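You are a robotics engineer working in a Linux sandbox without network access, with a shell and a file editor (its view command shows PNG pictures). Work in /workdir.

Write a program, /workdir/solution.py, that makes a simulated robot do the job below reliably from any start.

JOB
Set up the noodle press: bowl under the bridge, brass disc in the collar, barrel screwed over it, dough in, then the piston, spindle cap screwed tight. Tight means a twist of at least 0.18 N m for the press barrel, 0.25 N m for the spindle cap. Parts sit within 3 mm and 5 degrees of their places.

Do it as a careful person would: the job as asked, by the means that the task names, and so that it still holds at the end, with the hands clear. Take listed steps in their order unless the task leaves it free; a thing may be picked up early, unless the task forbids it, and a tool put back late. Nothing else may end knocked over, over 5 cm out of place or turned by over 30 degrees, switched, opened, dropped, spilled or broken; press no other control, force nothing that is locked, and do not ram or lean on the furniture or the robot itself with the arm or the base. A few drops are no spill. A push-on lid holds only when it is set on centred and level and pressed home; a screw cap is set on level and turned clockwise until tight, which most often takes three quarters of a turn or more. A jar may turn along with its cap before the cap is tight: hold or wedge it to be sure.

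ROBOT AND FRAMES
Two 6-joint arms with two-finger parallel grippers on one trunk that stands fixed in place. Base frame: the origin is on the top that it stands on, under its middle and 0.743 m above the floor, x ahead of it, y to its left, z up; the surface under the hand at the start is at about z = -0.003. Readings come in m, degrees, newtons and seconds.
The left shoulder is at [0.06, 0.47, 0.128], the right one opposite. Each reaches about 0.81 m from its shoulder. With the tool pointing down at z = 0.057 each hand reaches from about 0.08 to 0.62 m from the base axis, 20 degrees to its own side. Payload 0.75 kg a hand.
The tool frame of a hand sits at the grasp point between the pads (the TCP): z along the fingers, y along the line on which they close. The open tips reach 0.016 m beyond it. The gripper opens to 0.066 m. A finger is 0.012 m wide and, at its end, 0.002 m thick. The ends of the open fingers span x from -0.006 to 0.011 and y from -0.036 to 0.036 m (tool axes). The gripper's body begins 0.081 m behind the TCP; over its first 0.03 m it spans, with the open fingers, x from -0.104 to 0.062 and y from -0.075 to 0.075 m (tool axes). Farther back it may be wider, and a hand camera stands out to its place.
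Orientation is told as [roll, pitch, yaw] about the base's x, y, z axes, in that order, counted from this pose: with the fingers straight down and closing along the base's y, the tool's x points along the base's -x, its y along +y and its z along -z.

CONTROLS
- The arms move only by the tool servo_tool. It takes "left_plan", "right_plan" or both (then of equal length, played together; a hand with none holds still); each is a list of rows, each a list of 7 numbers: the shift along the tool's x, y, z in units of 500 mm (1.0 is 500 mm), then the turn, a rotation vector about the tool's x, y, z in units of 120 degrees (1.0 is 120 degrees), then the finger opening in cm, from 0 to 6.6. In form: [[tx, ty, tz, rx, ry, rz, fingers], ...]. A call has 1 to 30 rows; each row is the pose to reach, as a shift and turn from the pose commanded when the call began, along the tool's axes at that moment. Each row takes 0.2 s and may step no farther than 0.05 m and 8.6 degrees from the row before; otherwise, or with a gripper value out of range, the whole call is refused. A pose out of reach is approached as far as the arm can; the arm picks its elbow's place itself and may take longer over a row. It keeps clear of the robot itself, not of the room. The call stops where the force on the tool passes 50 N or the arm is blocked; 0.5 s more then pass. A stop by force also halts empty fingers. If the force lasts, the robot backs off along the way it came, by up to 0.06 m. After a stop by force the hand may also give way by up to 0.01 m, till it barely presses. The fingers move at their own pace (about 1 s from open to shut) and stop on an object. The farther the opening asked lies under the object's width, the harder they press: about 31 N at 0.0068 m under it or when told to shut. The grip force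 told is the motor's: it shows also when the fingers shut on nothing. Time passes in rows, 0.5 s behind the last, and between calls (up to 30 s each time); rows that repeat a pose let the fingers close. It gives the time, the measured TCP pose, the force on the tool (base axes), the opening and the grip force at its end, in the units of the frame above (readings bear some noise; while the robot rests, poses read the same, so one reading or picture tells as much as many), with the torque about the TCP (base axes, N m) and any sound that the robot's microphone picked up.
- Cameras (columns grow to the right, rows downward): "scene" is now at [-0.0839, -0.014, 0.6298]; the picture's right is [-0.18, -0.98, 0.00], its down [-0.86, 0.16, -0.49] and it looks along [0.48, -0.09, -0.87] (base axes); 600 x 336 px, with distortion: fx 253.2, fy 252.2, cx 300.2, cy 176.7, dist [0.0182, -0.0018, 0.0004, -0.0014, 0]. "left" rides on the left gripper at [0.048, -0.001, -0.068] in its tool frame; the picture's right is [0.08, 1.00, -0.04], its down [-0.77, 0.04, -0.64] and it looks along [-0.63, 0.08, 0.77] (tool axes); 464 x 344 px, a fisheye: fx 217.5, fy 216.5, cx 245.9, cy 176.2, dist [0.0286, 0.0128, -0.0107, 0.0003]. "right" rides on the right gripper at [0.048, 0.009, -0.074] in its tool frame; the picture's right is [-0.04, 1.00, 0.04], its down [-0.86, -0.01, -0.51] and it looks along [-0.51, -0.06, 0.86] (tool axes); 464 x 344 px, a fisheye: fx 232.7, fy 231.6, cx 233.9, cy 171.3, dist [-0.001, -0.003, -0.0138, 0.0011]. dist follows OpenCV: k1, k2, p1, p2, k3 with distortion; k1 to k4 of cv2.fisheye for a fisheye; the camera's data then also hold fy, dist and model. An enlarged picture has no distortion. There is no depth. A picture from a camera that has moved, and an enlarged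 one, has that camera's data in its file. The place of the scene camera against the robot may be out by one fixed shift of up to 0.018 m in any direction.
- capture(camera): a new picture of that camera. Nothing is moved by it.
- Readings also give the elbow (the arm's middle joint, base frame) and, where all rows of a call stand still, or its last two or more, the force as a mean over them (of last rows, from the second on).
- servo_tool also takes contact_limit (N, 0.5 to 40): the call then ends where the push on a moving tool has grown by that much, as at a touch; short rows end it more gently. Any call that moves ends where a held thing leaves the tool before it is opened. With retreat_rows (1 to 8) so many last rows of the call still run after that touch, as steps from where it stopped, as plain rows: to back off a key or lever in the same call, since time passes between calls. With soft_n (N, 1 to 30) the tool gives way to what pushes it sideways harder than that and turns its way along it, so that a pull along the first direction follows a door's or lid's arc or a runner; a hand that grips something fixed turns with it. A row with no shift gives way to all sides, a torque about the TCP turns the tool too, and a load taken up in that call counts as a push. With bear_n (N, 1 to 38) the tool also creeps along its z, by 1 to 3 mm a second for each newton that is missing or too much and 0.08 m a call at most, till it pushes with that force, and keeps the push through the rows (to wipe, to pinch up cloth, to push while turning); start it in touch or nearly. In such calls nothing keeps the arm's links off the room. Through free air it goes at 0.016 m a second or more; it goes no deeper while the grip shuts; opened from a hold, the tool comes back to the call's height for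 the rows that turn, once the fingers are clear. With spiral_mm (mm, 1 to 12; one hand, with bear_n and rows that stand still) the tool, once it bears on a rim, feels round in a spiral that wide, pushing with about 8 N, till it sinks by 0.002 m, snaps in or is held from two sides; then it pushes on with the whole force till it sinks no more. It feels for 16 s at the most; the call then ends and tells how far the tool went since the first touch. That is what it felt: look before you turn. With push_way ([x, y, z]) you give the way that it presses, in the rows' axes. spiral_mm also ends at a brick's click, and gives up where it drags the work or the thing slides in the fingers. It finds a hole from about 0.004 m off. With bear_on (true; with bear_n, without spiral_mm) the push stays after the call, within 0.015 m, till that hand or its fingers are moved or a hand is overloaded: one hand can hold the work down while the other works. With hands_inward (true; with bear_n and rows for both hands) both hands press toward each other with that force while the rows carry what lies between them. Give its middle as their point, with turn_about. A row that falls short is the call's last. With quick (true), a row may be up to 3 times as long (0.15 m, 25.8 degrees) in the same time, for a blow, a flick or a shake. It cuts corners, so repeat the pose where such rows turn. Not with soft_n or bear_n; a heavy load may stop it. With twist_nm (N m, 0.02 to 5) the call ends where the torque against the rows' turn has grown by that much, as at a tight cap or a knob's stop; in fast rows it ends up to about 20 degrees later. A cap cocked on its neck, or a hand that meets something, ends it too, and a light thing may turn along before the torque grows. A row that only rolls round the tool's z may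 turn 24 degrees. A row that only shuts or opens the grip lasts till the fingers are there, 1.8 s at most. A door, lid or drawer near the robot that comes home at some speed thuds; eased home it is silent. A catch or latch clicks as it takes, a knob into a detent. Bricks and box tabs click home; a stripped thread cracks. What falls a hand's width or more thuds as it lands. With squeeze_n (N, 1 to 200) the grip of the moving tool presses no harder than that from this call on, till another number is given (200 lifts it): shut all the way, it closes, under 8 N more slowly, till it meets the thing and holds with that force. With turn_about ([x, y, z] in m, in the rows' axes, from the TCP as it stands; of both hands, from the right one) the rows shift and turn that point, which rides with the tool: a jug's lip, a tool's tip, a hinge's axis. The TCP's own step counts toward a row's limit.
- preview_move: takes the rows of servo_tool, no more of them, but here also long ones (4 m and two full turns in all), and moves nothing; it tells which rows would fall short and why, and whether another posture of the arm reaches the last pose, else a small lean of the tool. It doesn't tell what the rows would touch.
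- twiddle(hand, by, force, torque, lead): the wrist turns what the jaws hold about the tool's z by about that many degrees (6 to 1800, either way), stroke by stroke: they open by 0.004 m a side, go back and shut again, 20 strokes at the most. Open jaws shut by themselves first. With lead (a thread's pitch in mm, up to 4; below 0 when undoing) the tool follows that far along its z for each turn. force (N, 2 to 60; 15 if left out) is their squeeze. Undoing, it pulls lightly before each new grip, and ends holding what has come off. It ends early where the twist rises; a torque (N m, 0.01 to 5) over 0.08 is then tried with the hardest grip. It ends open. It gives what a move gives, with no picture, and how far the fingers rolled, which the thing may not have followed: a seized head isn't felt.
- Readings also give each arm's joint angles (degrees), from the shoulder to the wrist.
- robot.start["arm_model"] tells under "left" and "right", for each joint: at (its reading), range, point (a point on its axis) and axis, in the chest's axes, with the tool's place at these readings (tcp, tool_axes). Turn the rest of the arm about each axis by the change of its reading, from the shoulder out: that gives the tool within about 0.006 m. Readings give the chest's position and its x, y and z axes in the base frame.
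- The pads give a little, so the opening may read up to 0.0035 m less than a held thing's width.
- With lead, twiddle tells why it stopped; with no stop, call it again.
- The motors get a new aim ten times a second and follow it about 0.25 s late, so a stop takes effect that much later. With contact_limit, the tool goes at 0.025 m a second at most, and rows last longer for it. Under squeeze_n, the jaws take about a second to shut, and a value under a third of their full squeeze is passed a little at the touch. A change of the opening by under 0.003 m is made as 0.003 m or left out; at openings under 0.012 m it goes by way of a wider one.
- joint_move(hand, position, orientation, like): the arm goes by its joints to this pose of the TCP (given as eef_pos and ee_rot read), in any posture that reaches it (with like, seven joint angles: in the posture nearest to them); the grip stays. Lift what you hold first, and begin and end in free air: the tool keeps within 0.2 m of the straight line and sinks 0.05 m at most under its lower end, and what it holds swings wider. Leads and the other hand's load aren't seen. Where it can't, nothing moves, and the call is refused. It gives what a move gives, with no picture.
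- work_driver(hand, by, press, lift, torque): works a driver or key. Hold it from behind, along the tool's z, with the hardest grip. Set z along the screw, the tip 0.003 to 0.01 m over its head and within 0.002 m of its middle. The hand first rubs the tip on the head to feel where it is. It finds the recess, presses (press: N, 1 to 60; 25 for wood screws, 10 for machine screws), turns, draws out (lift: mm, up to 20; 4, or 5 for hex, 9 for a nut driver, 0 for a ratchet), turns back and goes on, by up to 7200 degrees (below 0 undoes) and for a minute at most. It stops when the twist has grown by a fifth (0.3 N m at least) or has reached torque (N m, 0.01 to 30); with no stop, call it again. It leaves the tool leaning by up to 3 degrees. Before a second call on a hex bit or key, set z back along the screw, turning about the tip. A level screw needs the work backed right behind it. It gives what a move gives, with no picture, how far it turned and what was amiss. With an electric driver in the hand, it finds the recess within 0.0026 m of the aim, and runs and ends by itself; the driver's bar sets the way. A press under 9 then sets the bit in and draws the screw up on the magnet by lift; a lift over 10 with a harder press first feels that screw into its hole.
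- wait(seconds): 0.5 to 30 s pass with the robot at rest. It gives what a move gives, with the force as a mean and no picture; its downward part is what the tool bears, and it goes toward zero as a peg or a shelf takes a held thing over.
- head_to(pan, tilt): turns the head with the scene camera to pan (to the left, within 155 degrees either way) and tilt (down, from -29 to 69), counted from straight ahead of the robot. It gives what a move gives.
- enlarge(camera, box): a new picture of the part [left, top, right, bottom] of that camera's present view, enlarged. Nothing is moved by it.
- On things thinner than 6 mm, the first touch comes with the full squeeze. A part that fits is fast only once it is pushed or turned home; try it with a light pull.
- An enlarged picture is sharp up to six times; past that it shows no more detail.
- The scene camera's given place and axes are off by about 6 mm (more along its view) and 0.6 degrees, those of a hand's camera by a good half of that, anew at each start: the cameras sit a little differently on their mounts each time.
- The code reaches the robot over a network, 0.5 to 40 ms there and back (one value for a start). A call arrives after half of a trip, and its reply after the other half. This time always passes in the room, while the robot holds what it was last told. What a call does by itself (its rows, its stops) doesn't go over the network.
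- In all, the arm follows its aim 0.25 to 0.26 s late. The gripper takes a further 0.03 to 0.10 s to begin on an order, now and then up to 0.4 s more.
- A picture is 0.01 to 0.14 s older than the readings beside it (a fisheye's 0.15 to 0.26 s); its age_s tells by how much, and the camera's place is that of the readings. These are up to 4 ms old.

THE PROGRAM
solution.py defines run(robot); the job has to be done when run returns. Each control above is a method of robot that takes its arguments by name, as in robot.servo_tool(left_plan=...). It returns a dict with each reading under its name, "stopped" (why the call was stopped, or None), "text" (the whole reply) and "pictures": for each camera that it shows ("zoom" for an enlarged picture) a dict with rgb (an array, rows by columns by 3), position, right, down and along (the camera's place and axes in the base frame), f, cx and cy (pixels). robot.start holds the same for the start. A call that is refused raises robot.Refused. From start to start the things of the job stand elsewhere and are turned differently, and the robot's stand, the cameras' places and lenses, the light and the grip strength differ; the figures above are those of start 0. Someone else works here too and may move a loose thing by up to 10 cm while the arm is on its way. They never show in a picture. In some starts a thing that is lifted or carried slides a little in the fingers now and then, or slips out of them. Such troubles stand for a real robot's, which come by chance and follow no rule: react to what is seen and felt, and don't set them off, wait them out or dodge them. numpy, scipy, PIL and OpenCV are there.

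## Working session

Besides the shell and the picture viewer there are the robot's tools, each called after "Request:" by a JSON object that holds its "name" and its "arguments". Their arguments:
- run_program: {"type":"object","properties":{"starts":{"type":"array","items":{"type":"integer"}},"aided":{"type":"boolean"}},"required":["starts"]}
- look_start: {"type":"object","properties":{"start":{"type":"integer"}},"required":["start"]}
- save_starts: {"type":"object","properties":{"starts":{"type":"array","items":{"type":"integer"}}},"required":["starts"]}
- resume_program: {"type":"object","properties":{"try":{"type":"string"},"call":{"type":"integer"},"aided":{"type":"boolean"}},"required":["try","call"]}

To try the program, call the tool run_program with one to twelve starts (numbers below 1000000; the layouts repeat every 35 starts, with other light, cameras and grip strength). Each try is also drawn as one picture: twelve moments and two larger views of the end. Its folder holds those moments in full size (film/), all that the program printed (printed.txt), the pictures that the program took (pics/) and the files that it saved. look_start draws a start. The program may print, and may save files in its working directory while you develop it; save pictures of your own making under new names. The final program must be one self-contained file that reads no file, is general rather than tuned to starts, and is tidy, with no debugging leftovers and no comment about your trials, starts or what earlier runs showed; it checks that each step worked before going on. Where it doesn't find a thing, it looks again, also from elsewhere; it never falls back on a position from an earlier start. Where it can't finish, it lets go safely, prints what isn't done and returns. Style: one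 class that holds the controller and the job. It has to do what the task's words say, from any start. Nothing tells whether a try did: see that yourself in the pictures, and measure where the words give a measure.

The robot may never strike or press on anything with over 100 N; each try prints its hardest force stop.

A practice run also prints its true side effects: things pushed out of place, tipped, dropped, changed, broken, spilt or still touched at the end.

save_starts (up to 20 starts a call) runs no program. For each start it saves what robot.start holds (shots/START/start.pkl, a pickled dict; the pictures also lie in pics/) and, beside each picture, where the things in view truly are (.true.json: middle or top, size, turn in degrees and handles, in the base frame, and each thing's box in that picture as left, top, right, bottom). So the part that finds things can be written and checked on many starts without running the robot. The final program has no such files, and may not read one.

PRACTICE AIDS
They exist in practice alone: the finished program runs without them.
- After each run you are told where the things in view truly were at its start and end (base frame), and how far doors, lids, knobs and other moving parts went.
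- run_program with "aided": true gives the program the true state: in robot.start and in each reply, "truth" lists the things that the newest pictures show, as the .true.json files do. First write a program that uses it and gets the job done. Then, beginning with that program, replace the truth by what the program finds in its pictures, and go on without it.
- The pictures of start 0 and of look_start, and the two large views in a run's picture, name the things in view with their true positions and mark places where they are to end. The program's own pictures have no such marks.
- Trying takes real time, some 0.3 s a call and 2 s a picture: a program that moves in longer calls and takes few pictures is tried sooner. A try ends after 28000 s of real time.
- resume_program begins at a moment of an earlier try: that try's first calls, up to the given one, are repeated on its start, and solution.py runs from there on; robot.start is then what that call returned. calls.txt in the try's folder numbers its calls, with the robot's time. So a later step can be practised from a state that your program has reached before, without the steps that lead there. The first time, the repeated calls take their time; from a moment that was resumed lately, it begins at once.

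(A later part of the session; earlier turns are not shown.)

```bash
cd /workdir && sed -n 420,800p solution.py
```

```text
    return cv2.morphologyEx(mask, cv2.MORPH_CLOSE, np.ones((5, 5))) > 0


def search(view, facts, free, least, random):
    """The likely places of a part, best first, among the free pixels of a plan view of the work top."""
    right = (tinted(view, facts.tint) | view.glare) & free
    maps = direction_maps(view) * coarse(cv2.dilate(np.uint8(right), np.ones((11, 11))))
    step = 15 if np.ptp(facts.skin, axis=0).max() < 60 else 8
    rests = [spin(bearing * Z) @ spin(tilt * X) for tilt in facts.tilts
             for bearing in (range(0, 360, step) if tilt or len(facts.shape) > 1 else [0])]
    rests = [shift(-np.r_[points.mean(0)[:2], points[:, 2].min()]) @ rest
             for rest in rests for points in [apply(rest, facts.skin)]]
    cell = int(view.focal / 7 / COARSE)
    lively = np.mean([cv2.dilate(one, np.ones((cell + 10, cell + 10))) for one in maps], 0)
    spots = (np.argwhere(lively[cell // 2::cell, cell // 2::cell] > 0.55)[:, ::-1] + 0.5) * cell * COARSE
    places = [shift(*(spot - view.centre), view.focal) @ spin(180 * X) @ rest for spot in spots for rest in rests]
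    starts, rated = [], []
    for place in places and slide(view, maps, facts.shape, places, 0.6 * cell * COARSE)[:400]:
        near = [other for other in starts if norm(apply(place - other, facts.skin.mean(0))) < 25]
        if len(near) < 10 and all(norm(offset(place, other)) > 6 for other in near):
            starts.append(place)
    for place in starts[:36]:
        ray = 20 * unit(np.r_[place[:3, 3], 0, 0, 0])
        fit = refine(view, facts.shape, place, place, inverse(8 ** 2 * np.eye(6) + np.outer(ray, ray)), random)
        points = apply(fit.place, facts.skin)
        rating = fit.score * fit.share * right[blot(view, points)].mean() ** 0.5
        if rating > least:
            rated.append((rating - 0.003 * np.ptp(points[:, 2]), fit.place))
    places = [place for _, place in sorted(rated, key=lambda item: -item[0])]
    return [place for i, place in enumerate(places) if all(norm(offset(place, other)) > 12 for other in places[:i])]


# ---------------------------------------------------------------- the arms

SIDES = {'left': -1, 'right': 1}
SHOULDERS = {hand: shift(60, -470 * side, 128.05) for hand, side in SIDES.items()}
OTHER = {'left': 'right', 'right': 'left'}
UPPER_ARM, FOREARM, HAND, BEND = 305.94, 300.0, 199.7, 11.31
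LOWEST = np.array([-168, -98, 35, -168, 12, -168])
HIGHEST = np.array([168, 67, 172, 168, 122, 168])
SLACK = (0.08, 0.08, 0.08, 0.3, 0.25, 0.3)
FRICTION = np.array([0.13, 0.7, 0.35, 0.16, 0.2, 0.1])
RUN_UP = np.array([0.45, 0.8, 0.9, 0.7, 0.7, 0.7])
PARKED = np.array([5.0, -15, 100, 0, 95, 0])
LOOKOUT = np.array([0.0, -10, 85, 0, 90, 0])
TRUNK = np.vstack([[(0, 0, 10, 60)], [(-z / 12, 0, z, 42) for z in range(60, 700, 40)],
                   grid([60], (-470, 470), [128], [62]),
                   grid((0, 60, 120), (-530, -470, -410, 410, 470, 530), [40], [55])])
# Balls (x, y, z, radius) round the gripper's body, with some room to spare for the sag of the arm.
GRIPPER_BODY = np.vstack([grid((-20, 2, 24), range(-63, 64, 18), [-94], [20]),
                          grid((-96, -72, -48), (-10, 10), [-100], [18]), [(-80, 0, -124, 35), (-48, 0, -132, 31)],
                          [(48, 0, -98, 19), (55, -8, -79, 28), (55, 10, -79, 28)],
                          grid([0], [0], (-125, -160, -200), [43])])


def chain(side, joints):
    """Tool pose, wrist and elbow, as seen from the shoulder, for the six joint angles."""
    waist = turn(side * joints[0] * Z)
    forearm = waist @ turn((joints[1] + joints[2]) * Y)
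    tool = forearm @ turn(side * joints[3] * Z) @ turn(joints[4] * Y) @ turn(side * joints[5] * Z)
    elbow = UPPER_ARM * waist @ turn((joints[1] + BEND) * Y)[:, 2]
    wrist = elbow + FOREARM * forearm[:, 2]
    return pose(tool, wrist + HAND * tool[:, 2]), wrist, elbow


def solve(side, tool):
    """Joint angles for a tool pose as seen from the shoulder; leeway() tells whether the arm can take them."""
    x, y, z = tool[:3, 3] - HAND * tool[:3, 2]
    cosine = np.clip((x * x + y * y + z * z - UPPER_ARM ** 2 - FOREARM ** 2) / (2 * UPPER_ARM * FOREARM), -1, 1)
    elbow = np.arccos(cosine)
    lift = np.arctan2(np.hypot(x, y), z) - np.arctan2(FOREARM * np.sin(elbow), UPPER_ARM + FOREARM * cosine)
    waist, lift, elbow = np.degrees([np.arctan2(y, x), lift, elbow])
    rest = (turn(waist * Z) @ turn((lift + elbow) * Y)).T @ tool[:3, :3]
    swivel, pitch, roll = np.degrees([np.arctan2(rest[1, 2], rest[0, 2]), np.arccos(np.clip(rest[2, 2], -1, 1)),
                                      np.arctan2(rest[2, 1], -rest[2, 0])])
    return np.array([side * waist, lift - BEND, elbow + BEND, side * swivel, pitch, side * roll])


def leeway(joints):
    """How far the joints are from their limits; below zero beyond them."""
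    return min((joints - LOWEST).min(), (HIGHEST - joints).min())


def burden(hand, tool, weight):
    """The share of its strength that a shoulder needs to lift the arm and a weight, in newtons, at a tool pose."""
    wrist, tip = (norm((tool @ shift(0, 0, -back) - SHOULDERS[hand])[:2, 3]) for back in (HAND, 0))
    return (13.5 * wrist + (4 + weight) * tip) / 11700


def finger_balls():
    """One finger as balls (x, y, z, radius), with its pad at y = 0."""
    balls = []
    for back in (1, 4, 7.5, 12, 18, 25, 34, 45, 58, 72, 88):
        taper = min(back, 72)
        radius = 0.9 + 0.125 * taper
        low, high = radius - 2.5 - 0.35 * taper, 8.5 + 0.37 * taper - radius
        balls += [(x, radius, 16 - back, radius) for x in np.linspace(low, high, 4)]
    return np.array(balls)


FINGER = finger_balls()


def arm_balls(side, base, joints, opening):
    tool, wrist, elbow = chain(side, joints)
    finger = FINGER + [0, opening / 2, 0, 0]
    hand = np.vstack([finger, finger * [1, -1, 1, 1], GRIPPER_BODY])
    balls = np.vstack([np.c_[apply(tool, hand[:, :3]), hand[:, 3]], np.linspace([*wrist, 32], [*elbow, 42], 8),
                       np.linspace([*elbow, 45], [0, 0, 0, 55], 7)[:3]])
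    return np.c_[apply(base, balls[:, :3]), balls[:, 3]]


def fingertips(opening):
    """The ends of the two fingers as they look, in the tool's frame."""
    tip = np.vstack([grid((-1.73, 8.11), (0.1, 1.88), [16]), grid((-9.27, 20.12), (0.1, 13.79), [-30])])
    return [hull((tip + opening / 2 * Y) * [1, side, 1]) for side in (1, -1)]


def behind_balls(balls, points, eye, margin):
    """Which points the balls, grown by the margin, hide from the eye."""
    centres, lengths = balls[:, :3] - eye, norm(points - eye, axis=1, keepdims=True)
    along = (points - eye) / lengths @ centres.T
    room = (centres ** 2).sum(1) - (balls[:, 3] + margin) ** 2
    return ((along > np.sqrt(np.abs(room))) & (along < lengths) & (room > 0)).any(1)


# ---------------------------------------------------------------- the controller and the job

APPROACH = 55
BOARD = 9.7
WORKTOP = (660, 570)
MATCH = 0.45
SETBACKS = 20


class NoodlePress:
    """A step that does not work out raises RuntimeError; run() then makes room, looks round and takes it up again."""

    def __init__(self, robot):
        self.robot = robot
        self.random = np.random.default_rng(0)
        self.state, self.covariance, self.nodes = np.zeros(0), np.zeros((0, 0)), {}
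        self.board = Record(rays=None, sides=np.zeros((1, 3)))
        self.todo = list(ORDER)
        self.missed, self.tried = [], []
        self.add('size', [2.5])
        self.add('height', [7])
        self.arms = {}
        for hand, side in SIDES.items():
            tool = tool_pose(robot.start, hand)
            joints = solve(side, inverse(SHOULDERS[hand]) @ tool)
            self.arms[hand] = Record(side=side, reading=joints, command=joints, opening=66, width=66, twist=0,
                                     load=None, taken_at=None, calibrated=False)
            self.add(hand, [1.3, 0.7, 0.7, 3, 2, 3, *SLACK])
            self.add(hand + ' base', [5, 5, 1.5, 0.5, 0.5, 0.1], SHOULDERS[hand])
            self.add(hand + ' camera', [2.5, 2.5, 3, 0.4, 0.4, 0.4],
                     inverse(tool) @ camera_pose(robot.start['pictures'][hand]), hand)
        robot.head_to(pan=0, tilt=62)
        scene = robot.capture(camera='scene')['pictures']['scene']
        self.add('scene camera', [7, 7, 9, 0.5, 0.5, 0.5], camera_pose(scene))

    @staticmethod
    def expect(condition, otherwise):
        if not condition:
            raise RuntimeError(otherwise)

    # ------------------------------------------------------------ belief: a Kalman filter over a tree of frames

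    def add(self, name, doubts, local=np.eye(4), parent=None):
        """Starts the belief about something afresh, with these standard deviations."""
        if name not in self.nodes:
            self.nodes[name] = Record(slot=slice(len(self.state), len(self.state) + len(doubts)))
            self.state = np.pad(self.state, (0, len(doubts)))
            self.covariance = np.pad(self.covariance, (0, len(doubts)))
        node = self.nodes[name]
        node.local, node.parent, node.known = local, parent, True
        self.state[node.slot] = self.covariance[node.slot] = self.covariance[:, node.slot] = 0
        self.covariance[node.slot, node.slot] = np.diag(np.square(doubts))

    def size(self):
        return 1 + self.state[0] / 100

    def top(self):
        """Height of the board."""
        return BOARD + self.state[1]

    def joints(self, hand):
        """The true joint angles: their readings, plus fixed offsets, plus a slack that changes with the posture."""
        return self.arms[hand].reading + self.state[self.nodes[hand].slot].reshape(2, 6).sum(0)

    def frame(self, name, within=None):
        if within:
            return inverse(self.frame(within)) @ self.frame(name)
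        if name in SIDES:
            return self.frame(name + ' base') @ chain(SIDES[name], self.joints(name))[0]
        node = self.nodes[name]
        local = nudged(node.local, self.state[node.slot])
        return self.frame(node.parent) @ local if node.parent else local

    def posture(self, hand, tool):
        return solve(SIDES[hand], inverse(self.frame(hand + ' base')) @ tool)

    def balls(self, hand, joints, opening):
        return arm_balls(SIDES[hand], self.frame(hand + ' base'), joints, opening)

    def slopes(self, quantity):
        """Derivative by the state of the pose that quantity() gives."""
        state, middle = self.state, quantity()
        result = np.zeros((6, len(state)))
        for i, step in enumerate(np.eye(len(state)) * 0.01):
            self.state = state + step
            moved = quantity()
            if not np.array_equal(moved, middle):
                result[:, i] = offset(moved, middle) / 0.01
        self.state = state
        return result

    def fuse(self, slopes, surprise, information):
        """Takes in a measured pose that lies by surprise off the believed one."""
        across = self.covariance @ slopes.T
        gain = across @ information @ inverse(np.eye(6) + slopes @ across @ information)
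        self.state = self.state + gain @ surprise
        self.covariance -= gain @ across.T
        self.covariance = (self.covariance + self.covariance.T) / 2

    def attach(self, name, parent, move=np.eye(4)):
        """From now on the part goes with the parent, after a move in its own axes."""
        node, change = self.nodes[name], np.eye(len(self.state))
        change[node.slot] = self.slopes(lambda: self.frame(name, parent) @ move)
        self.covariance = change @ self.covariance @ change.T
        node.local, node.parent, self.state[node.slot] = self.frame(name, parent) @ move, parent, 0

    def loosen(self, name, shifts, turns):
        """Allows that a part has moved about this much along and about its parent's axes."""
        node = self.nodes[name]
        steps = np.diag(np.r_[np.ones(3) * shifts, np.ones(3) * turns])
        if node.parent in SIDES:
            steps[3:, :3] = np.cross(np.radians(steps[3:, 3:]), self.frame(name, node.parent)[:3, 3] - 10 * Z)
        self.covariance[node.slot, node.slot] += steps.T @ steps

    def read(self, reply):
        for hand, arm in self.arms.items():
            reading = solve(arm.side, inverse(SHOULDERS[hand]) @ tool_pose(reply, hand))
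            told = np.delete(reply[hand + '_joint angles'], 2)
            reading = reading if np.abs(reading - told).max() < 1 else told
            kept = np.exp(-0.005 - np.abs(reading - arm.reading).max() / 30)
            slack = slice(self.nodes[hand].slot.start + 6, self.nodes[hand].slot.stop)
            self.state[slack] *= kept
            self.covariance[slack] *= kept
            self.covariance[:, slack] *= kept
            self.covariance[slack, slack] += (1 - kept ** 2) * np.diag(np.square(SLACK))
            arm.reading, arm.width = reading, 1000 * reply[hand + '_width']
            arm.twist = -tool_pose(reply, hand)[:3, 2] @ reply[hand + '_ft_torque']

    def parts(self, but=()):
        """The parts whose places are known."""
        return [name for name in PARTS if name in self.nodes and self.nodes[name].known and name not in but]

    def points(self, name, within=None):
        return apply(self.frame(name, within), PARTS[name].skin * self.size())

    def shape(self, name):
        """The solids of a part; the dough is squashed by a grip."""
        hand = self.nodes[name].parent
        if name == 'dough' and hand in SIDES:
            squash = np.clip(1 - (self.arms[hand].width + 0.5) / self.span(name, 0), 0, 0.5)
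            across = self.frame(hand, name)[:, 1]
            return puck(*DOUGH, np.eye(4) - squash * np.outer(across, across))
        return PARTS[name].shape

    def floor(self, points, margin=0):
        """Height of the board or the table under the points."""
        return self.top() - BOARD * (points[:, :2] @ self.board.sides[:, :2].T + self.board.sides[:, 2] > margin).any(1)

    # ------------------------------------------------------------ looking

    def snap(self, camera, points, margin=0):
        """An enlarged picture round the points; None if they are out of view."""
        lens = self.robot.start['pictures'][camera]
        points = apply(inverse(self.frame(camera + ' camera')), points + margin * unit(points - points.mean(0)))
        pixels = raw_pixels(lens, points)
        per_mm = lens['f'] / norm(points.mean(0))
        middle, half = (pixels.max(0) + pixels.min(0)) / 2, np.ptp(pixels, axis=0) / 2 + 8 * per_mm
        half = np.maximum(half, max(50 * per_mm, 30))
        low, high = (np.clip(middle + k * half, 0, lens['rgb'].shape[1::-1]).astype(int) for k in (-1, 1))
        if (high - low).min() < 20:
            return None
        try:
            data = self.robot.enlarge(camera=camera, box=np.r_[low, high].tolist())['pictures']['zoom']
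        except self.robot.Refused:
            return None
        return picture(data['rgb'], data['f'], (data['cx'], data['cy']))

    def cover(self, eye, name, postures=None):
        """A function that tells which points the arms and the other parts hide from the eye."""
        postures = {hand: self.joints(hand) for hand in SIDES} | (postures or {})
        balls = np.vstack([self.balls(hand, postures[hand], arm.width) for hand, arm in self.arms.items()])
        others = [(other, inverse(self.frame(other)) / self.size()) for other in self.parts(but=[name])]

        def covered(points):
            result = behind_balls(balls, points, eye, 2)
            for other, inward in others:
                ends, start = apply(inward, points), apply(inward, eye)
                near = ~result & passes_near(PARTS[other].skin, ends, start)
                if near.any():
                    result[near] = hidden(self.shape(other), ends[near], start)
            return result
        return covered

    def sighting(self, camera, name):
        """The pose in a camera's frame at which a part of nominal size would look like the real one."""
        return scaled(self.frame(name, camera + ' camera'), 1 / self.size())

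    def measure(self, camera, view, name, astray):
        """Fits a part to a picture and takes that in if it matches.

        If it is in plain view and yet matches poorly, it is tried about that many mm and degrees astray.
        A part of the press strays only as the stand slides. With None, a fit far from the belief is not trusted.
        """
        eye, size, guess = self.frame(camera + ' camera'), self.size(), self.sighting(camera, name)
        covered = self.cover(eye[:3, 3], name)
        view.covered = lambda points: covered(apply(eye, points * size))
        slopes = self.slopes(lambda: self.sighting(camera, name))
        spread = slopes @ self.covariance @ slopes.T
        mover = 'stand' if self.nodes[name].parent in PARTS else name
        freedom = np.array([1, 1, 0.1, 0.2, 0.2, 1]) if mover == 'stand' else np.ones(6)
        fit = near = locate(view, self.shape(name), guess, spread, self.random)
        if astray and near.score < MATCH + 0.12 and near.share > 0.3:
            ways = np.kron(np.eye(2), eye[:3, :3].T) * freedom * astray
            far = locate(view, self.shape(name), guess, spread + ways @ ways.T, self.random)
            fit = far if far.score > near.score + 0.12 and far.share > 0.7 * near.share and far.oddness < 25 else near
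        moved = fit is not near or fit.oddness > 25
        fit.good = fit.score >= MATCH + 0.08 * moved and fit.share > 0.3 * moved and not (moved and astray is None)
        if fit.good and name in MARKS:
            tint, least, most = MARKS[name]
            fit.good = least <= purity(view, tint, apply(fit.place, PARTS[name].skin)) <= most
        if fit.good and moved:
            distance, rotation = norm(fit.surprise.reshape(2, 3), axis=1)
            self.loosen(name, 1, [2, 2, rotation if name == 'cap' else 2])
            self.loosen(mover, distance * freedom[:3], rotation * freedom[3:] * (name in (mover, 'bridge')))
        if fit.good:
            self.fuse(slopes, fit.surprise, fit.information)
        return fit

    def look(self, camera, *names, margin=0, astray=4):
        """Measures parts in one picture; tells which of them it showed."""
        view = self.snap(camera, np.vstack([self.points(name)[::7] for name in names]), margin)
        return [name for name in names if view and self.measure(camera, view, name, astray).good]

    def check_bracket(self, hand):
        """Measures by the fingertips how a hand's camera sits; tells whether it could."""
        shape, guess = fingertips(self.arms[hand].width), self.frame(hand, hand + ' camera')
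        view = self.snap(hand, apply(self.frame(hand), np.vstack([solid.corners for solid in shape])))
        if not view:
            return False
        view.covered = lambda points: apply(inverse(guess), points)[:, 2] < -16
        slopes = self.slopes(lambda: self.frame(hand, hand + ' camera'))
        fit = locate(view, shape, guess, slopes @ self.covariance @ slopes.T, self.random)
        self.fuse(slopes, fit.surprise, fit.information * (fit.score > MATCH))
        return fit.score > MATCH

    def vantages(self, hand, centre):
        """Postures in which a hand's camera has a point in view, ahead of the fingertips."""
        found = []
        for bearing, dip, roll, distance in grid(range(0, 360, 20), (25, 45, 70), (0, 90, 180, 270), (110, 180, 280)):
            tool = shift(centre) @ spin(bearing * Z) @ spin((90 + dip) * Y) @ spin(roll * Z) @ shift(-25, 0, -distance)
            joints = self.posture(hand, tool)
            if leeway(joints) > 8:
                found.append(Record(joints=joints, dip=dip, distance=distance, eye=apply(tool, (50, 0, -72))))
        return found

    def calibrate(self, hand):
        """Looks at the stand from postures that differ widely, which shows how arm and camera are off."""
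        room, taken, seen, checked = self.room(hand), [], 0, False
        choices = [choice.joints for choice in self.vantages(hand, self.points('stand').mean(0))
                   if choice.dip > 30 and self.clearance(hand, room, choice.joints) > 40]
        while seen < 3:
            self.expect(choices and len(taken) < seen + 3, 'the stand is not seen')
            here = self.joints(hand)
            taken.append(max(choices, key=lambda joints: -0.4 * np.abs(joints - here).max() + min(
                [np.abs(joints - other).clip(max=80).sum() for other in taken], default=0)))
```

```bash
cd /workdir && sed -n 800,1180p solution.py
```

```text
                [np.abs(joints - other).clip(max=80).sum() for other in taken], default=0)))
            self.travel(hand, taken[-1])
            checked = checked or self.check_bracket(hand)
            seen += len(self.look(hand, 'stand', margin=25 if seen else 55))
        self.arms[hand].calibrated = True

    def watch(self, hand, centre, *names, dip=25):
        """Takes a free hand to where its camera shows the parts well, looking down by about dip, and measures them."""
        def effort(choice):
            return choice.distance / 200 + abs(choice.dip - dip) / 60 + np.abs(choice.joints - here).max() / 150
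        room, here, choices = self.room(hand), self.joints(hand), []
        for choice in sorted(self.vantages(hand, centre), key=effort):
            if len(choices) < 24 and self.clearance(hand, room, choice.joints) > 35:
                choice.blocked = sum(self.cover(choice.eye, name, {hand: choice.joints})(self.points(name)[::11]).mean()
                                     for name in names)
                choices.append(choice)
        choices.sort(key=lambda choice: effort(choice) + 3 * choice.blocked)
        self.arms[hand].opening = 66
        for _ in range(3):
            if choices:
                self.travel(hand, choices[0].joints)
                if len(self.look(hand, *names, margin=5)) == len(names):
                    return True
                choices = [choice for choice in choices if angle(choice.eye - centre, choices[0].eye - centre) > 20]
        return False

    # ------------------------------------------------------------ finding

    def plan_view(self, camera):
        """The work top as seen straight down from a camera's place, at a pixel to the millimetre."""
        eye, top, (far, left) = self.frame(camera + ' camera'), self.top(), WORKTOP
        rgb = np.zeros((far, 2 * left, 3), np.uint8)
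        flat = inverse(eye)[:3] @ [[0, -1, far], [-1, 0, left], [0, 0, top], [0, 0, 1]]
        for x, y in grid((0, far / 2), (-left, -left / 3, left / 3)):
            tile = self.snap(camera, grid((x, x + far / 2), (y, y + left * 2 / 3), [top]))
            if tile:
                warp = np.vstack([tile.focal * flat[:2] + np.outer(tile.centre, flat[2]), flat[2]])
                cv2.warpPerspective(tile.rgb, warp, rgb.shape[1::-1], rgb, cv2.INTER_LINEAR | cv2.WARP_INVERSE_MAP,
                                    cv2.BORDER_TRANSPARENT)
        view = picture(rgb, eye[2, 3] - top, (left - eye[1, 3], far - eye[0, 3]))
        view.frame = pose(-np.c_[Y, X, Z], eye[:3, 3])
        return view

    def find_board(self, view):
        """Notes in which directions the scene camera sees the corners of the blue board."""
        _, labels, stats, _ = cv2.connectedComponentsWithStats(
            cv2.morphologyEx(np.uint8(tinted(view, BLUE)), cv2.MORPH_OPEN, np.ones((9, 9))))
        pixels = np.argwhere((stats[:, cv2.CC_STAT_AREA] > 20000)[labels] & (labels > 0))
        self.expect(len(pixels), 'the board is not seen')
        corners = cv2.boxPoints(cv2.minAreaRect(np.float32(pixels[:, ::-1]))) - view.centre
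        self.board.rays = apply(inverse(self.frame('scene camera')) @ view.frame, np.c_[corners, [view.focal] * 4])

    def ground(self, name):
        """Takes in that a loose part rests on the board or on the table, unless it is unclear on which."""
        eye, points = self.frame('scene camera'), self.points(name)
        rays = self.board.rays @ eye[:3, :3].T
        self.board.sides = ConvexHull(eye[:2, 3] + rays[:, :2] / rays[:, 2:] * (self.top() - eye[2, 3])).equations
        gaps, other = (points[:, 2] - self.floor(points, margin) for margin in (12, -12))
        foot = PARTS[name].skin[gaps < gaps.min() + 2].mean(0)
        slopes = self.slopes(lambda: shift(apply(self.frame(name), foot * self.size()) - self.top() * Z))
        gap = gaps[gaps < gaps.min() + 1].mean()
        if other.min() - gap < 2 and gap ** 2 < 9 * ((slopes @ self.covariance @ slopes.T)[2, 2] + 4):
            self.fuse(slopes, np.r_[-gap * Z, 0, 0, 0], np.diag([0, 0, 0.4, 0, 0, 0]))

    def examine(self, camera, name, place):
        """Supposes a loose part at a place and rates that by a closer look; a place off the work top rates lower."""
        self.add(name, [20, 20, 20, 5, 5, 5], place)
        ray = np.r_[unit(self.sighting(camera, name)[:3, 3]), 0, 0, 0]
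        self.fuse(self.slopes(lambda: self.sighting(camera, name)), np.zeros(6), (np.eye(6) - np.outer(ray, ray)) / 16)
        view = self.snap(camera, self.points(name)[::7], 10)
        fit = view and self.measure(camera, view, name, 0)
        afloat = name != 'stand' and abs(self.points(name)[:, 2].min() - self.top()) > 25
        return fit.score - 0.1 * afloat if fit and fit.good else 0

    def seek(self, camera, names):
        """Searches all of the work top that a camera sees for the parts, the large ones first."""
        view = self.plan_view(camera)
        relative = inverse(self.frame(camera + ' camera')) @ view.frame
        if self.board.rays is None:
            self.find_board(view)
        for name in sorted(names, key=lambda name: -len(PARTS[name].skin)):
            free, ratings = np.ones(view.rgb.shape[:2], bool), []
            for other in self.parts():
                points = apply(inverse(relative), self.points(other, camera + ' camera'))
                free &= ~(blot(view, points) & (tinted(view, PARTS[other].tint) | view.glare))
            places = [self.frame(camera + ' camera') @ relative @ scaled(place, self.size())
                      for place in search(view, PARTS[name], free, 0.12 if name == 'stand' else 0.35, self.random)]
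            places = [place for place in places if cdist([place[:3, 3]], TRUNK[:, :3]).min() > 90]
            for place in places[:4]:
                if max(ratings, default=0) < MATCH + 0.12:
                    ratings.append(self.examine(camera, name, place))
            if max(ratings, default=0) >= MATCH and (
                    ratings[-1] == max(ratings) or self.examine(camera, name, places[np.argmax(ratings)])):
                self.ground(name)
            elif ratings:
                self.nodes[name].known = False

    def survey(self):
        """Makes sure of the loose parts. What is not where it was is sought, if need be with the hands' cameras too."""
        def missing():
            return [name for name in PARTS if name not in self.parts()]
        for name in self.parts():
            if not self.nodes[name].parent:
                self.loosen(name, 0.5, 0.5)
                self.nodes[name].known = self.look('scene', name, margin=10, astray=0)
                if self.nodes[name].known:
                    self.ground(name)
        wanted = self.todo[0]
        if wanted in missing() and wanted in self.nodes and 'stand' not in missing():
            if norm((self.frame(wanted) - self.seat(wanted))[:2, 3]) < 60:
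                self.recheck(wanted)
        outlooks = [(0, 'scene'), *itertools.product((55, 25), SIDES)]
        misled = self.missed.count(wanted) % 3 == 2
        for waist, camera in outlooks[1:] + outlooks[:1] if misled else outlooks:
            if camera == 'scene' and missing():
                self.seek(camera, missing())
            elif {'stand', wanted} & set(missing()):
                self.travel(camera, LOOKOUT + [waist, 0, 0, 0, 0, 0])
                self.seek(camera, missing())
                self.park(camera)
        for name in ('stand', wanted):
            self.expect(name not in missing(), f'the {name} is not found')

    # ------------------------------------------------------------ moving

    def room(self, hand, but=(), partner=True):
        """What a hand has to keep clear of."""
        other = OTHER[hand]
        posture = self.joints(other) if partner else PARKED
        names = self.parts(but=[*but, self.arms[hand].load])
        return Record(tree=cKDTree(np.vstack([self.points(name) for name in names] + [TRUNK[:1, :3]])),
                      robot=np.vstack([TRUNK, self.balls(other, posture, self.arms[other].width)]))

    def clearance(self, hand, room, joints, opening=66, load=None):
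        """The least gap round an arm in a posture; load are the points of what it holds, in the tool's frame."""
        balls = self.balls(hand, joints, opening)
        if load is not None:
            load = apply(self.frame(hand + ' base') @ chain(SIDES[hand], joints)[0], load)
            balls = np.vstack([balls, np.c_[load, np.full(len(load), 3)]])
        centres = balls[:, :3]
        gaps = [room.tree.query(centres, distance_upper_bound=90)[0], centres[:, 2] - self.floor(centres, 4),
                (cdist(centres, room.robot[:, :3]) - room.robot[:, 3]).min(1) - 15]
        return (np.min(gaps, 0) - balls[:, 3]).min()

    def send(self, hand, commands, **options):
        """Asks the joints of an arm for these angles, one row each."""
        arm = self.arms[hand]
        for piece in np.array_split(commands, 1 + (len(commands) - 1) // 29):
            moves = [inverse(chain(arm.side, arm.command)[0]) @ chain(arm.side, joints)[0] for joints in piece]
            rows = [np.r_[move[:3, 3] / 500, turn_vector(move) / 120, arm.opening / 10].round(7).tolist()
                    for move in moves]
            reply = self.robot.servo_tool(**{hand + '_plan': rows + rows[-1:]}, **options)
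            self.read(reply)
            arm.command = piece[-1]
            if reply['stopped'] or 'out of reach' in reply['text']:
                for halted in self.arms.values() if reply['stopped'] else [arm]:
                    halted.command = halted.reading
            self.expect(not reply['stopped'], reply['stopped'])
            self.expect(np.abs(arm.reading - piece[-1]).max() < 12, 'a pose was not reached')

    def lead(self, hand, path):
        """The commands that run an arm through true postures: each joint is led by its friction."""
        arm = self.arms[hand]
        commands, before = [arm.command], arm.reading
        for joints in np.array(path) - self.joints(hand) + arm.reading:
            step = np.where(np.abs(joints - before) > 0.06, joints - before, 0)
            commands.append(np.where(step != 0, joints + FRICTION * np.sign(step), commands[-1]))
            before = before + step
        return np.array(commands[1:])

    def move(self, hand, path, touching=False):
        """Runs an arm through true postures. In free air, its readings then tell anew where its command stands."""
        arm, run = self.arms[hand], np.zeros(6)
        for step in np.diff([self.joints(hand), *path], axis=0):
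            run = np.where((run * step < 0) & (np.abs(step) > 0.06), step, run + step)
        self.send(hand, self.lead(hand, path))
        if not touching:
            lead = np.clip(arm.command - arm.reading, -FRICTION, FRICTION)
            arm.command = arm.reading + np.where(np.abs(run) > 0.4, FRICTION * np.sign(run), lead)
        self.expect(not arm.load or self.holding(hand), f'the {arm.load} has slipped out')

    def steps(self, hand, postures):
        """Postures close enough together to be rows, along straight lines between the given ones."""
        path = []
        for a, b in zip(postures, postures[1:]):
            tools = [chain(SIDES[hand], joints)[0] for joints in np.linspace(a, b, 7)]
            moves = np.array([offset(*pair) for pair in zip(tools, tools[1:])]).reshape(-1, 2, 3)
            path += list(np.linspace(a, b, 2 + int(6 * (norm(moves, axis=2) / [30, 5.8]).max()))[1:])
        return path

    def travel(self, hand, goal):
        """Moves an arm to a posture through free air."""
        arm, start, room = self.arms[hand], self.joints(hand), self.room(hand)
        if np.abs(goal - start).max() < 0.5:
            return
        load = self.points(arm.load, hand)[::9] if arm.load else None

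        def gap(joints):
            return self.clearance(hand, room, joints, max(arm.width, arm.opening), load)

        def wanted(joints, margin):
            return min(margin, *(least + margin * np.abs(joints - end)[:3].max() / 35 for end, least in ends))
        ends = [(start, gap(start) - 2), (goal, gap(goal) - 2)]
        routes = [[start, goal]]
        for _ in range(150):
            bulge = self.random.uniform([-30, -50, -40, 0, -20, 0], [30, 0, 40, 0, 20, 0]) * self.random.uniform(0.2, 1)
            shares = np.sort(self.random.uniform(-0.2, 1.2, self.random.integers(1, 3)).clip(0, 1))
            routes.append([start, *((start + s * (goal - start) + bulge).clip(LOWEST, HIGHEST) for s in shares), goal])
        routes.sort(key=lambda route: norm(np.diff(route, axis=0), axis=1).sum())
        for margin, route in itertools.product((50, 30, 15), routes):
            path = self.steps(hand, route)
            if all(gap(joints) > wanted(joints, margin) for joints in self.random.permutation(path)):
                return self.move(hand, path)
        raise RuntimeError('there is no free way')

    def reach(self, hand, tool, stride=20, touching=False):
        """Moves the tool straight to a pose."""
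        start = self.frame(hand)
        move = offset(tool, start)
        count = 1 + int(max(norm(move[:3]) / stride, norm(move[3:]) / 5))
        path = [self.posture(hand, nudged(start, move * (i + 1) / count)) for i in range(count)]
        self.move(hand, np.clip(path, LOWEST - 6, HIGHEST + 6), touching)

    def raised(self, hand, tool, least, most):
        """A tool pose raised as far as the arm can follow, within bounds."""
        for rise in np.linspace(most, least, 4):
            joints = self.posture(hand, shift(0, 0, rise) @ tool)
            if leeway(joints) > 0 and np.abs(joints - self.posture(hand, shift(0, 0, least) @ tool)).max() < 30:
                break
        return shift(0, 0, rise) @ tool

    def settle(self, hand, tool, spot, onward, tolerance):
        """Brings a spot of the tool exactly to where it is in a pose, from which the tool will go onward.

        The joints stick and jump, so each takes a slow run-up in the direction in which it will go on.
        """
        goal = self.posture(hand, tool)
        run_up = RUN_UP * np.where(self.posture(hand, shift(5 * onward) @ tool) > goal, 1, -1)
        for count in range(8):
            aim = goal + 0.4 * (count > 1) * (self.joints(hand) - goal)
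            start = aim - run_up
            self.move(hand, self.steps(hand, [self.joints(hand), start]) + list(np.linspace(start, aim, 6)))
            miss = offset(tool @ shift(spot), self.frame(hand) @ shift(spot))
            aside = miss[:3] - 0.75 * onward * (miss[:3] @ onward)
            if norm(np.r_[aside, 0.5 * miss[3:]]) < tolerance * (1 + count / 7):
                return

    def grip(self, hand, opening, **options):
        self.arms[hand].opening = float(np.clip(opening, 0, 66))
        self.send(hand, [self.arms[hand].command] * 2, **options)

    def park(self, hand):
        self.arms[hand].opening = 66
        if np.abs(self.joints(hand) - PARKED).max() > 5:
            self.travel(hand, PARKED)

    # ------------------------------------------------------------ planning grips

    def seat(self, name, above=0):
        return self.frame(PARTS[name].base) @ shift(0, 0, (PARTS[name].seat + above) * self.size())

    def alike(self, name, place):
        """The poses of a part that are as good as this one."""
        return [place @ scaled(symmetry, self.size()) for symmetry in PARTS[name].symmetries]

    def seated(self, name, above, aside, tilt=4):
        """Whether a part is believed to be no farther than that from its seat."""
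        return any(-4 < place[2, 3] < above and norm(place[:2, 3]) < aside and angle(place[:3, 2], Z) < tilt
                   for place in self.alike(name, inverse(self.seat(name)) @ self.frame(name)))

    def aims(self, hand, place):
        """The tool poses that put the held part at a place, the one with the least turn first."""
        name, here = self.arms[hand].load, self.frame(hand)
        return sorted((goal @ self.frame(hand, name) for goal in self.alike(name, place)),
                      key=lambda tool: norm(offset(tool, here)[3:]))

    def span(self, name, spare):
        """The opening that leaves this much to spare on either side of a part."""
        return min(66, PARTS[name].width * self.size() + 2 * spare)

    def strain(self, hand, room, tool, opening, rise, grace=0):
        """How awkward it is to work at a tool pose, to rise from it and to back off; infinite if that can't be done."""
        postures = [self.posture(hand, tool)]
        if leeway(postures[0]) < -2 * grace:
            return np.inf
        postures += [self.posture(hand, tool @ shift(0, 0, -back)) for back in (15, 35, APPROACH)]
        postures.append(self.posture(hand, shift(0, 0, rise) @ tool))
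        free = min(map(leeway, postures))
        if free < -2 * grace or np.ptp(postures, axis=0).max() > 45 + 3 * grace:
            return np.inf
        gap = min(self.clearance(hand, room, joints, opening) for joints in postures[:-1])
        if gap < -3 - grace:
            return np.inf
        stretch = norm((tool - SHOULDERS[hand])[:2, 3]) / 680
        return 3 * np.exp(-gap / 2) + np.exp(-free / 8) + np.square(postures[0][[3, 5]] / 180).sum() + stretch ** 8

    def holds(self, name, place, rise=40, present=False):
        """For each hand and lean, the easiest way to hold a part at a place."""
        best, size = {}, self.size()
        for hand in SIDES:
            room = self.room(hand, but=[] if present else [name], partner=False)
            for (lean, grip), symmetry in itertools.product(PARTS[name].grips.items(), PARTS[name].symmetries):
                grip = scaled(symmetry @ grip, size)
                cost = self.strain(hand, room, place @ grip, self.span(name, 7 if present else 4), rise)
                cost += 10 * burden(hand, place @ grip, PARTS[name].weight) ** 50
                cost += sum(0.3 + 0.5 * (tried[2] == lean) for tried in self.tried if tried[:2] == (name, hand))
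                if cost < best.get((hand, lean), Record(cost=np.inf)).cost:
                    best[hand, lean] = Record(hand=hand, lean=lean, grip=grip, cost=cost)
        return best

    @staticmethod
    def leg(takes, puts):
        """The cheapest hold that serves at both ends of a carry, with its cost."""
        rated = [(take.cost + puts[key].cost + (take.lean / 40) ** 2, take)
                 for key, take in takes.items() if key in puts]
        return min(rated, key=lambda item: item[0], default=(np.inf, None))

    def free_spots(self, name):
        """A few places well apart on the board where a part can stand clear of the others, the roomiest first."""
        radius = norm(PARTS[name].skin[:, :2], axis=1).max() * self.size()
        spots = grid(range(160, 480, 15), range(-300, 301, 15), [self.top()])
        spots = spots[self.floor(spots, -min(radius, 40) - 10) == self.top()]
        gaps = self.room('left', but=[name]).tree.query(spots + 20 * Z)[0] - radius
        order, chosen = np.argsort(np.abs(spots[:, 1]) / 10 - gaps.clip(max=70)), []
        for spot in spots[order[gaps[order] > 12]]:
            if len(chosen) < 7 and all(norm(spot - other) > 70 for other in chosen):
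                chosen.append(spot)
        return [shift(spot) for spot in chosen]

    def route(self, name):
        """How to take up a part, and where to stand it for a new grip if it can't go straight to its seat."""
        facts = PARTS[name]
        takes = self.holds(name, self.frame(name), present=True)
        puts = self.holds(name, self.seat(name, facts.drop), facts.entry - facts.drop + 30)
        routes = [(*self.leg(takes, puts), None)]
        if takes and routes[0][0] > 5.5:
            for spot in self.free_spots(name):
                stops = self.holds(name, spot)
                cost, hold = self.leg(takes, stops)
                routes.append((cost + self.leg(stops, puts)[0] + 2, hold, spot))
        return min(routes, key=lambda route: route[0])

    # ------------------------------------------------------------ handling

    def holding(self, hand):
        arm = self.arms[hand]
        return 0.45 * self.span(arm.load, 0) < arm.width < self.span(arm.load, 2)

    def sight(self, hand, name, margin):
        """Makes sure with a hand's camera that a part is still where the hand is going."""
        self.loosen('stand' if self.nodes[name].parent else name, 0.7, 0.8)
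        if not self.look(hand, name, margin=margin):
            self.forget(name)
            raise RuntimeError(f'the {name} is not where it was')

    def forget(self, name):
        """Has a loose part sought anew, and a part of the press within wider bounds."""
        self.loosen(name, 2, 2)
        if not self.nodes[name].parent:
            self.nodes[name].known = False
            self.missed.append(name)

    def approach(self, hand, tool, distance, tolerance):
        """Lines the open fingers up at a distance from a tool pose, and slides them forward into it."""
        self.settle(hand, tool @ shift(0, 0, -distance), 10 * Z, tool[:3, 2], tolerance)
        self.reach(hand, tool, stride=4)
        self.expect(offset(tool, self.frame(hand))[:3] @ tool[:3, 2] < 6, 'the hand has met something')

    def grasp(self, hand, name, grip):
        """Shuts a hand on a part, at a tool pose in the part's frame."""
        arm, mark = self.arms[hand], 'bridge' if name == 'stand' else name
        self.travel(hand, self.posture(hand, self.frame(name) @ grip @ shift(0, 0, -APPROACH)))
        self.sight(hand, mark, 20)
        for other in self.parts(but=[name]):
            if not self.nodes[other].parent and cdist(self.points(other)[::9], self.points(name)[::9]).min() < 45:
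                self.look(hand, other, margin=10, astray=0)
        arm.opening = self.span(name, 7)
        gap = self.clearance(hand, self.room(hand), self.posture(hand, self.frame(name) @ grip), arm.opening)
        self.expect(gap > -4, f'there is no room to take the {name} this way')
        self.reach(hand, self.frame(name) @ grip @ shift(0, 0, -32))
        self.sight(hand, mark, 5)
```

```bash
cd /workdir && sed -n 1180,1500p solution.py
```

```text
        self.sight(hand, mark, 5)
        self.approach(hand, self.frame(name) @ grip, 22, 1.3)
        self.grip(hand, 0, squeeze_n=PARTS[name].squeeze)

    def pick(self, name, hold):
        hand, arm = hold.hand, self.arms[hold.hand]
        self.tried.append((name, hand, hold.lean))
        self.grasp(hand, name, hold.grip)
        self.attach(name, hand)
        self.loosen(name, 1.5, 4)
        arm.load, arm.taken_at = name, self.frame(hand)
        self.expect(self.holding(hand), f'the {name} is not in the hand')
        self.reach(hand, self.raised(hand, arm.taken_at, 40, 55), stride=10)
        self.look(hand, name, margin=10)

    def carry(self, hand, place, rise):
        """Brings the held part to rise above a place, turned as suits the arm. It comes in high, as the arm may sag."""
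        def effort(tool):
            return (self.strain(hand, room, shift(0, 0, 4) @ tool, self.span(name, 4), rise - 4, grace=2)
                    + np.abs(self.posture(hand, shift(0, 0, rise) @ tool) - self.joints(hand)).max() / 200)
        name, room = self.arms[hand].load, self.room(hand, partner=False)
        easiest = min(self.aims(hand, place), key=effort)
        self.expect(effort(easiest) < np.inf, f'the {name} is held awkwardly')
        self.travel(hand, self.posture(hand, self.raised(hand, easiest, rise, rise + 30)))
        self.loosen(name, [1, 0.3, 1], [1, 3, 1])
        self.look(hand, name, margin=10)
        self.reach(hand, shift(0, 0, rise) @ self.aims(hand, place)[0], stride=10)

    def lower(self, hand, place, clear, tolerance):
        """Lines the held part up at clear above a place, and sets it down there."""
        tool, up = self.aims(hand, place)[0], place[:3, 2]
        self.settle(hand, shift(clear * up) @ tool, apply(inverse(tool), place[:3, 3]), -up, tolerance)
        self.reach(hand, shift(-2 * up) @ tool, stride=2.5, touching=True)

    def release(self, hand):
        """Lets go and backs off. Fingers that can't open give way first, or they would lift what hems them in."""
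        arm = self.arms[hand]
        name, arm.load = arm.load, None
        self.attach(name, None)
        self.loosen(name, 1.5, 2)
        self.grip(hand, max(self.span(name, 4), arm.width + 6), squeeze_n=200)
        if arm.width < arm.opening - 3:
            self.grip(hand, arm.width - 4, squeeze_n=PARTS[name].squeeze)
        self.reach(hand, self.frame(hand) @ shift(0, 0, -APPROACH + 10), stride=10)

    def set_down(self, hand, spot):
        self.carry(hand, spot, 30)
        self.lower(hand, spot, 12, 3)
        self.release(hand)

    def enter(self, hand):
        """Lowers the held part into its seat, and pushes on a little if it stops short; tells whether it is in.

        If not, it is lifted clear again, in stages, since a thread that has caught would take the press along.
        """
        name, other = self.arms[hand].load, OTHER[hand]
        facts = PARTS[name]
        self.reach(hand, self.aims(hand, self.seat(name, facts.entry + 10))[0], stride=8)
        self.loosen(name, 0.3, 0.5)
        for camera in (hand, other):
            self.look(camera, facts.base, name)
        self.lower(hand, self.seat(name, facts.drop), facts.entry - facts.drop + 5, 0.7)
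        touch = self.frame(hand)
        for rise in (0, -3, 6, 14):
            if rise:
                self.reach(hand, shift(0, 0, rise) @ touch, stride=3, touching=rise < 0)
            self.jostle(name)
            if name in self.look(other, facts.base, name) and self.seated(name, facts.drop + 2.5, facts.play, 6):
                if rise > 0:
                    self.reach(hand, touch, stride=3, touching=True)
                return True
        return False

    def insert(self, hand):
        """Puts the held part in its seat, while the other hand's camera watches from the side."""
        name, other = self.arms[hand].load, OTHER[hand]
        facts = PARTS[name]
        self.carry(hand, self.seat(name, facts.drop), facts.entry - facts.drop + 30)
        self.expect(self.watch(other, self.seat(name, facts.entry)[:3, 3], facts.base, name),
                    f'the {name} is not seen over the press')
        self.expect(any(self.enter(hand) for _ in range(6)), f'the {name} does not go in')
        self.release(hand)
        good = self.confirm(name, other, hand) or facts.twist and self.recheck(name)
        self.expect(good, f'the {name} does not sit right')

    def jostle(self, name):
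        """Allows for the play that a touch takes up, in a part and in what is under it."""
        self.loosen(name, 0.4, 0.8)
        self.loosen('stand', [0.3, 0.3, 0.05], [0.1, 0.1, 0.3])
        if 'bridge' not in self.todo:
            self.loosen('bridge', [0.3, 0.3, 0.1], 0.4)

    def confirm(self, name, beside, above):
        """Checks with the cameras of two hands that a part that was let go sits in its seat."""
        def sits():
            return seen and self.seated(name, 2.5 + bool(facts.twist) * facts.drop, facts.play + 0.4)
        facts = PARTS[name]
        self.jostle(name)
        self.look(beside, facts.base)
        sunken = facts.drop > 10
        seen = self.look(beside, name, astray=0 if sunken else 4)
        if sunken:
            stuck = self.frame(name)
            self.add(name, [1, 1, 1.5, 1.5, 1.5, 1], shift(0, 0, facts.seat * self.size()), facts.base)
            if self.watch(above, self.seat(name, facts.entry)[:3, 3], facts.base, name, dip=90):
                seen = True
            else:
                self.add(name, [2] * 6, stuck)
        else:
            self.look(above, facts.base, astray=0)
            seen = self.look(above, name, astray=None if sits() else 4) or seen
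        good = sits()
        self.attach(name, facts.base if good else None)
        self.nodes[name].known = seen
        return good

    def recheck(self, name):
        """Looks afresh whether a part that was let go or lost over the press is in its seat or lies on it."""
        facts = PARTS[name]
        self.make_room()
        above, beside = sorted(SIDES, key=lambda hand: norm(self.frame('stand', hand + ' base')[:3, 3]))
        self.add(name, [3, 3, 3, 5, 5, 45], self.seat(name, facts.drop))
        for hand, dip in ((above, 45 if facts.twist else 90), (beside, 25)):
            self.watch(hand, self.seat(name, facts.entry)[:3, 3], facts.base, dip=dip)
        good = self.confirm(name, beside, above)
        self.make_room()
        return good

    # ------------------------------------------------------------ screwing

    def strokes(self, hand, name):
        """For some leans, the grips, 6 degrees apart, of a hand's longest clockwise stroke on a part.

        The barrel is pinched, so a leaning hand swings round it. The cap's bar is only driven by the fingers' edges,
        so a leaning hand just rolls.
        """
        place, room, longest = self.pivot(name), self.room(hand, but=[name], partner=False), {}
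        x, y, _ = -(inverse(place) @ SHOULDERS[hand])[:3, 3]
        for lean in (0, 10, 20, 30):
            tilt, run, before = spin((180 - lean) * Y), [], None
            for step in range(0, 720, 6):
                if name == 'cap':
                    grip = spin(np.degrees(np.arctan2(y, x)) * Z) @ tilt @ spin(step * Z)
                else:
                    grip = spin(-step * Z) @ tilt
                joints, back = (self.posture(hand, place @ grip @ shift(0, 0, -d)) for d in (0, 32))
                if min(leeway(joints), leeway(back)) < 0 or self.clearance(hand, room, joints) < 5:
                    run = []
                    continue
                run = run + [grip] if run and np.abs(joints - before).max() < 20 else [grip]
                before, longest[lean] = joints, max(longest.get(lean, []), run, key=len)
        return longest

    def plan_screwing(self, name):
        """The hand and stroke that turn a part, and the grip by which the other hand holds a post of the stand."""
        strokes = [(lean / 8 - len(grips) / 4 + 8 * (len(grips) < 40), hand, grips)
                   for hand in SIDES for lean, grips in self.strokes(hand, name).items()]
        braces, opening, best = [scaled(brace, self.size()) for brace in BRACES], self.span('stand', 7), (np.inf,)
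        for effort, hand, grips in sorted(strokes, key=lambda stroke: stroke[0]):
            if effort + 0.3 < best[0]:
                room = self.room(OTHER[hand])
                sweep = [self.balls(hand, self.posture(hand, self.pivot(name) @ grip), 66) for grip in grips[::3]]
                room.robot = np.vstack([TRUNK, np.vstack(sweep) + [0, 0, 0, 8]])
                for brace in braces:
                    cost = effort + self.strain(OTHER[hand], room, self.frame('stand') @ brace, opening, 0)
                    best = min(best, (cost, hand, grips, brace), key=lambda plan: plan[0])
        self.expect(best[0] < np.inf, f'the {name} is out of reach')
        return best[1:]

    def pivot(self, name):
        """The point at which a part is turned, with the axes of what it is screwed onto."""
        return pose(self.seat(name)[:3, :3], apply(self.frame(name), PARTS[name].turned_at * self.size() * Z))

    def wind(self, hand, path, twist):
        """Turns along postures 1.5 degrees apart, four at a time, and one at a time once the twist rises.

        Tells how far the hand went and whether the part is tight: either it came to a hard stop,
        or the pads slide on it with more than the twist given.
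        """
        arm, commands = self.arms[hand], self.lead(hand, path)
        done, felt, width = 0, np.zeros(9), arm.width
        while done < len(commands):
            self.send(hand, commands[done:done + 1])
            if arm.twist > twist + 0.32:
                return 1.5 * done, True
            felt = np.r_[felt, arm.twist / twist]
            if (felt > 0.9).sum() > 24 or arm.width < width - 2.5:
                return 1.5 * done, (felt > 1.4).sum() > 4
            done += 1 if done < 4 or max(felt[-count:].mean() for count in (1, 3, 9)) > 0.65 else 4
        return 1.5 * (done - 4), False

    def stroke(self, hand, name, grips):
        """Turns a part through the grips; tells how far it went and whether it came tight."""
        arm, pinched = self.arms[hand], name == 'barrel'

        def first():
            bar = self.frame(name, PARTS[name].base)[:3, 0]
            return 0 if pinched else np.argmin([abs(grip[:3, 1] @ bar) for grip in grips[:30]])
        arm.opening = 66 if pinched else 26
        self.travel(hand, self.posture(hand, self.pivot(name) @ grips[first()] @ shift(0, 0, -38)))
        self.loosen(name, 0, [0, 0, 0 if pinched else 45])
        self.sight(hand, name, 5)
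        pivot, grips = self.pivot(name), grips[first():]
        self.approach(hand, pivot @ grips[0], 28, 1.6)
        if pinched:
            self.grip(hand, 0, squeeze_n=200)
        path = [self.posture(hand, pivot @ shift(0, 0, -pinched * (2 + i * PITCH / 60)) @ grip)
                for i, grip in enumerate(grips)]
        path = np.vstack([np.linspace(a, b, 4, endpoint=False) for a, b in zip(path, path[1:] + path[-1:])])
        turned, tight = self.wind(hand, path, PARTS[name].twist)
        turned = turned if pinched else max(0, turned - 45)
        self.grip(hand, 66 if pinched else 44)
        self.reach(hand, self.frame(hand) @ shift(0, 0, -36), stride=10)
        self.attach(name, PARTS[name].base, spin(-turned * Z) @ shift(0, 0, -turned * PITCH / 360))
        self.loosen(name, [0, 0, 1], [0, 0, 0 if pinched else 30])
        self.loosen('stand', [1, 1, 0.1], [0.2, 0.2, 1])
        self.jostle(name)
        self.look(hand, 'bridge', name)
        return turned, tight

    def screw(self, name):
        """With the stand held, turns a part until a new stroke finds it tight at once, and checks that it is down."""
        facts = PARTS[name]
        hand, grips, brace = self.plan_screwing(name)
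        other, total, tight = OTHER[hand], 0, False
        self.grasp(other, 'stand', brace)
        self.loosen('stand', [1.5, 1.5, 0.3], [0.3, 0.3, 1.5])
        while total < 1500 and not tight:
            self.expect(self.arms[other].width > self.span('stand', -2.5), 'the stand is not held')
            turned, stopped = self.stroke(hand, name, grips)
            total, tight = total + max(turned, 100), stopped and turned < 65
        self.grip(other, self.span('stand', 7))
        self.reach(other, self.frame(other) @ shift(0, 0, -APPROACH), stride=10)
        self.loosen('stand', [1, 1, 0.3], [0.3, 0.3, 1])
        self.loosen(name, [0.5, 0.5, 1.5], 1)
        self.expect(self.watch(other, self.frame(name)[:3, 3], facts.base, name), f'the {name} is not seen')
        if not tight and not self.seated(name, facts.drop - 1, 4):
            self.attach(name, None)
        self.expect(tight and self.seated(name, 2, 3), f'the {name} is not screwed down tight')

    # ------------------------------------------------------------ the job

    def advance(self):
        """Takes the next step: gets to know an arm, hands a part on, puts it in or screws it tight."""
        self.survey()
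        for hand, arm in self.arms.items():
            if not arm.calibrated:
                return self.calibrate(hand)
        name = self.todo[0]
        if self.nodes[name].parent != PARTS[name].base:
            cost, hold, spot = self.route(name)
            if cost == np.inf:
                for other in self.parts(but=['stand']):
                    self.forget(other)
                raise RuntimeError(f'there is no way to take the {name}')
            self.pick(name, hold)
            if spot is not None:
                return self.set_down(hold.hand, spot)
            self.insert(hold.hand)
            if PARTS[name].twist:
                return None
        elif PARTS[name].twist:
            self.screw(name)
        return self.todo.remove(name)

    def put_back(self, hand):
        """Lowers the held part where it was taken until it rests, however it may hang in the fingers by now."""
        origin = self.arms[hand].taken_at
        self.reach(hand, shift(0, 0, 30) @ self.frame(hand), stride=10)
        self.park(OTHER[hand])
        self.travel(hand, self.posture(hand, self.raised(hand, origin, 40, 110)))
        for rise in np.arange((self.frame(hand) - origin)[2, 3] - 7, -7, -7):
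            self.reach(hand, shift(0, 0, rise) @ origin, touching=rise < 70)
            if rise + 13 < (self.frame(hand) - origin)[2, 3] < 80:
                return

    def unload(self, hand):
        """Puts back what a hand holds, unless it is in its seat; what the hand has lost will be sought."""
        name = self.arms[hand].load
        self.grip(hand, 0)
        carried = self.holding(hand) and not self.seated(name, PARTS[name].drop + 4, 4, 8)
        if carried:
            self.put_back(hand)
        self.nodes[name].known = carried
        self.release(hand)

    def make_room(self):
        """Empties the hands and takes them out of the way, the freer one first."""
        def gap(hand):
            return self.clearance(hand, self.room(hand, partner=False), self.joints(hand), self.arms[hand].width)
        for hand, arm in self.arms.items():
            if arm.load:
                self.unload(hand)
        for hand, arm in self.arms.items():
            if gap(hand) < 8:
                self.grip(hand, arm.width + 10, squeeze_n=200)
                self.reach(hand, self.frame(hand) @ shift(0, 0, -30), stride=10)
        for hand in sorted(SIDES, key=gap, reverse=True):
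            self.park(hand)

    def run(self):
        setbacks = 0
        while setbacks < SETBACKS + 3:
            try:
                self.make_room()
                if not self.todo or setbacks >= SETBACKS:
                    break
                self.advance()
            except (RuntimeError, self.robot.Refused) as trouble:
                print('Setback:', trouble)
                setbacks += 1
        print('Not done: ' + ', '.join(self.todo) if self.todo else 'The noodle press is set up.')


def run(robot):
    NoodlePress(robot).run()
```

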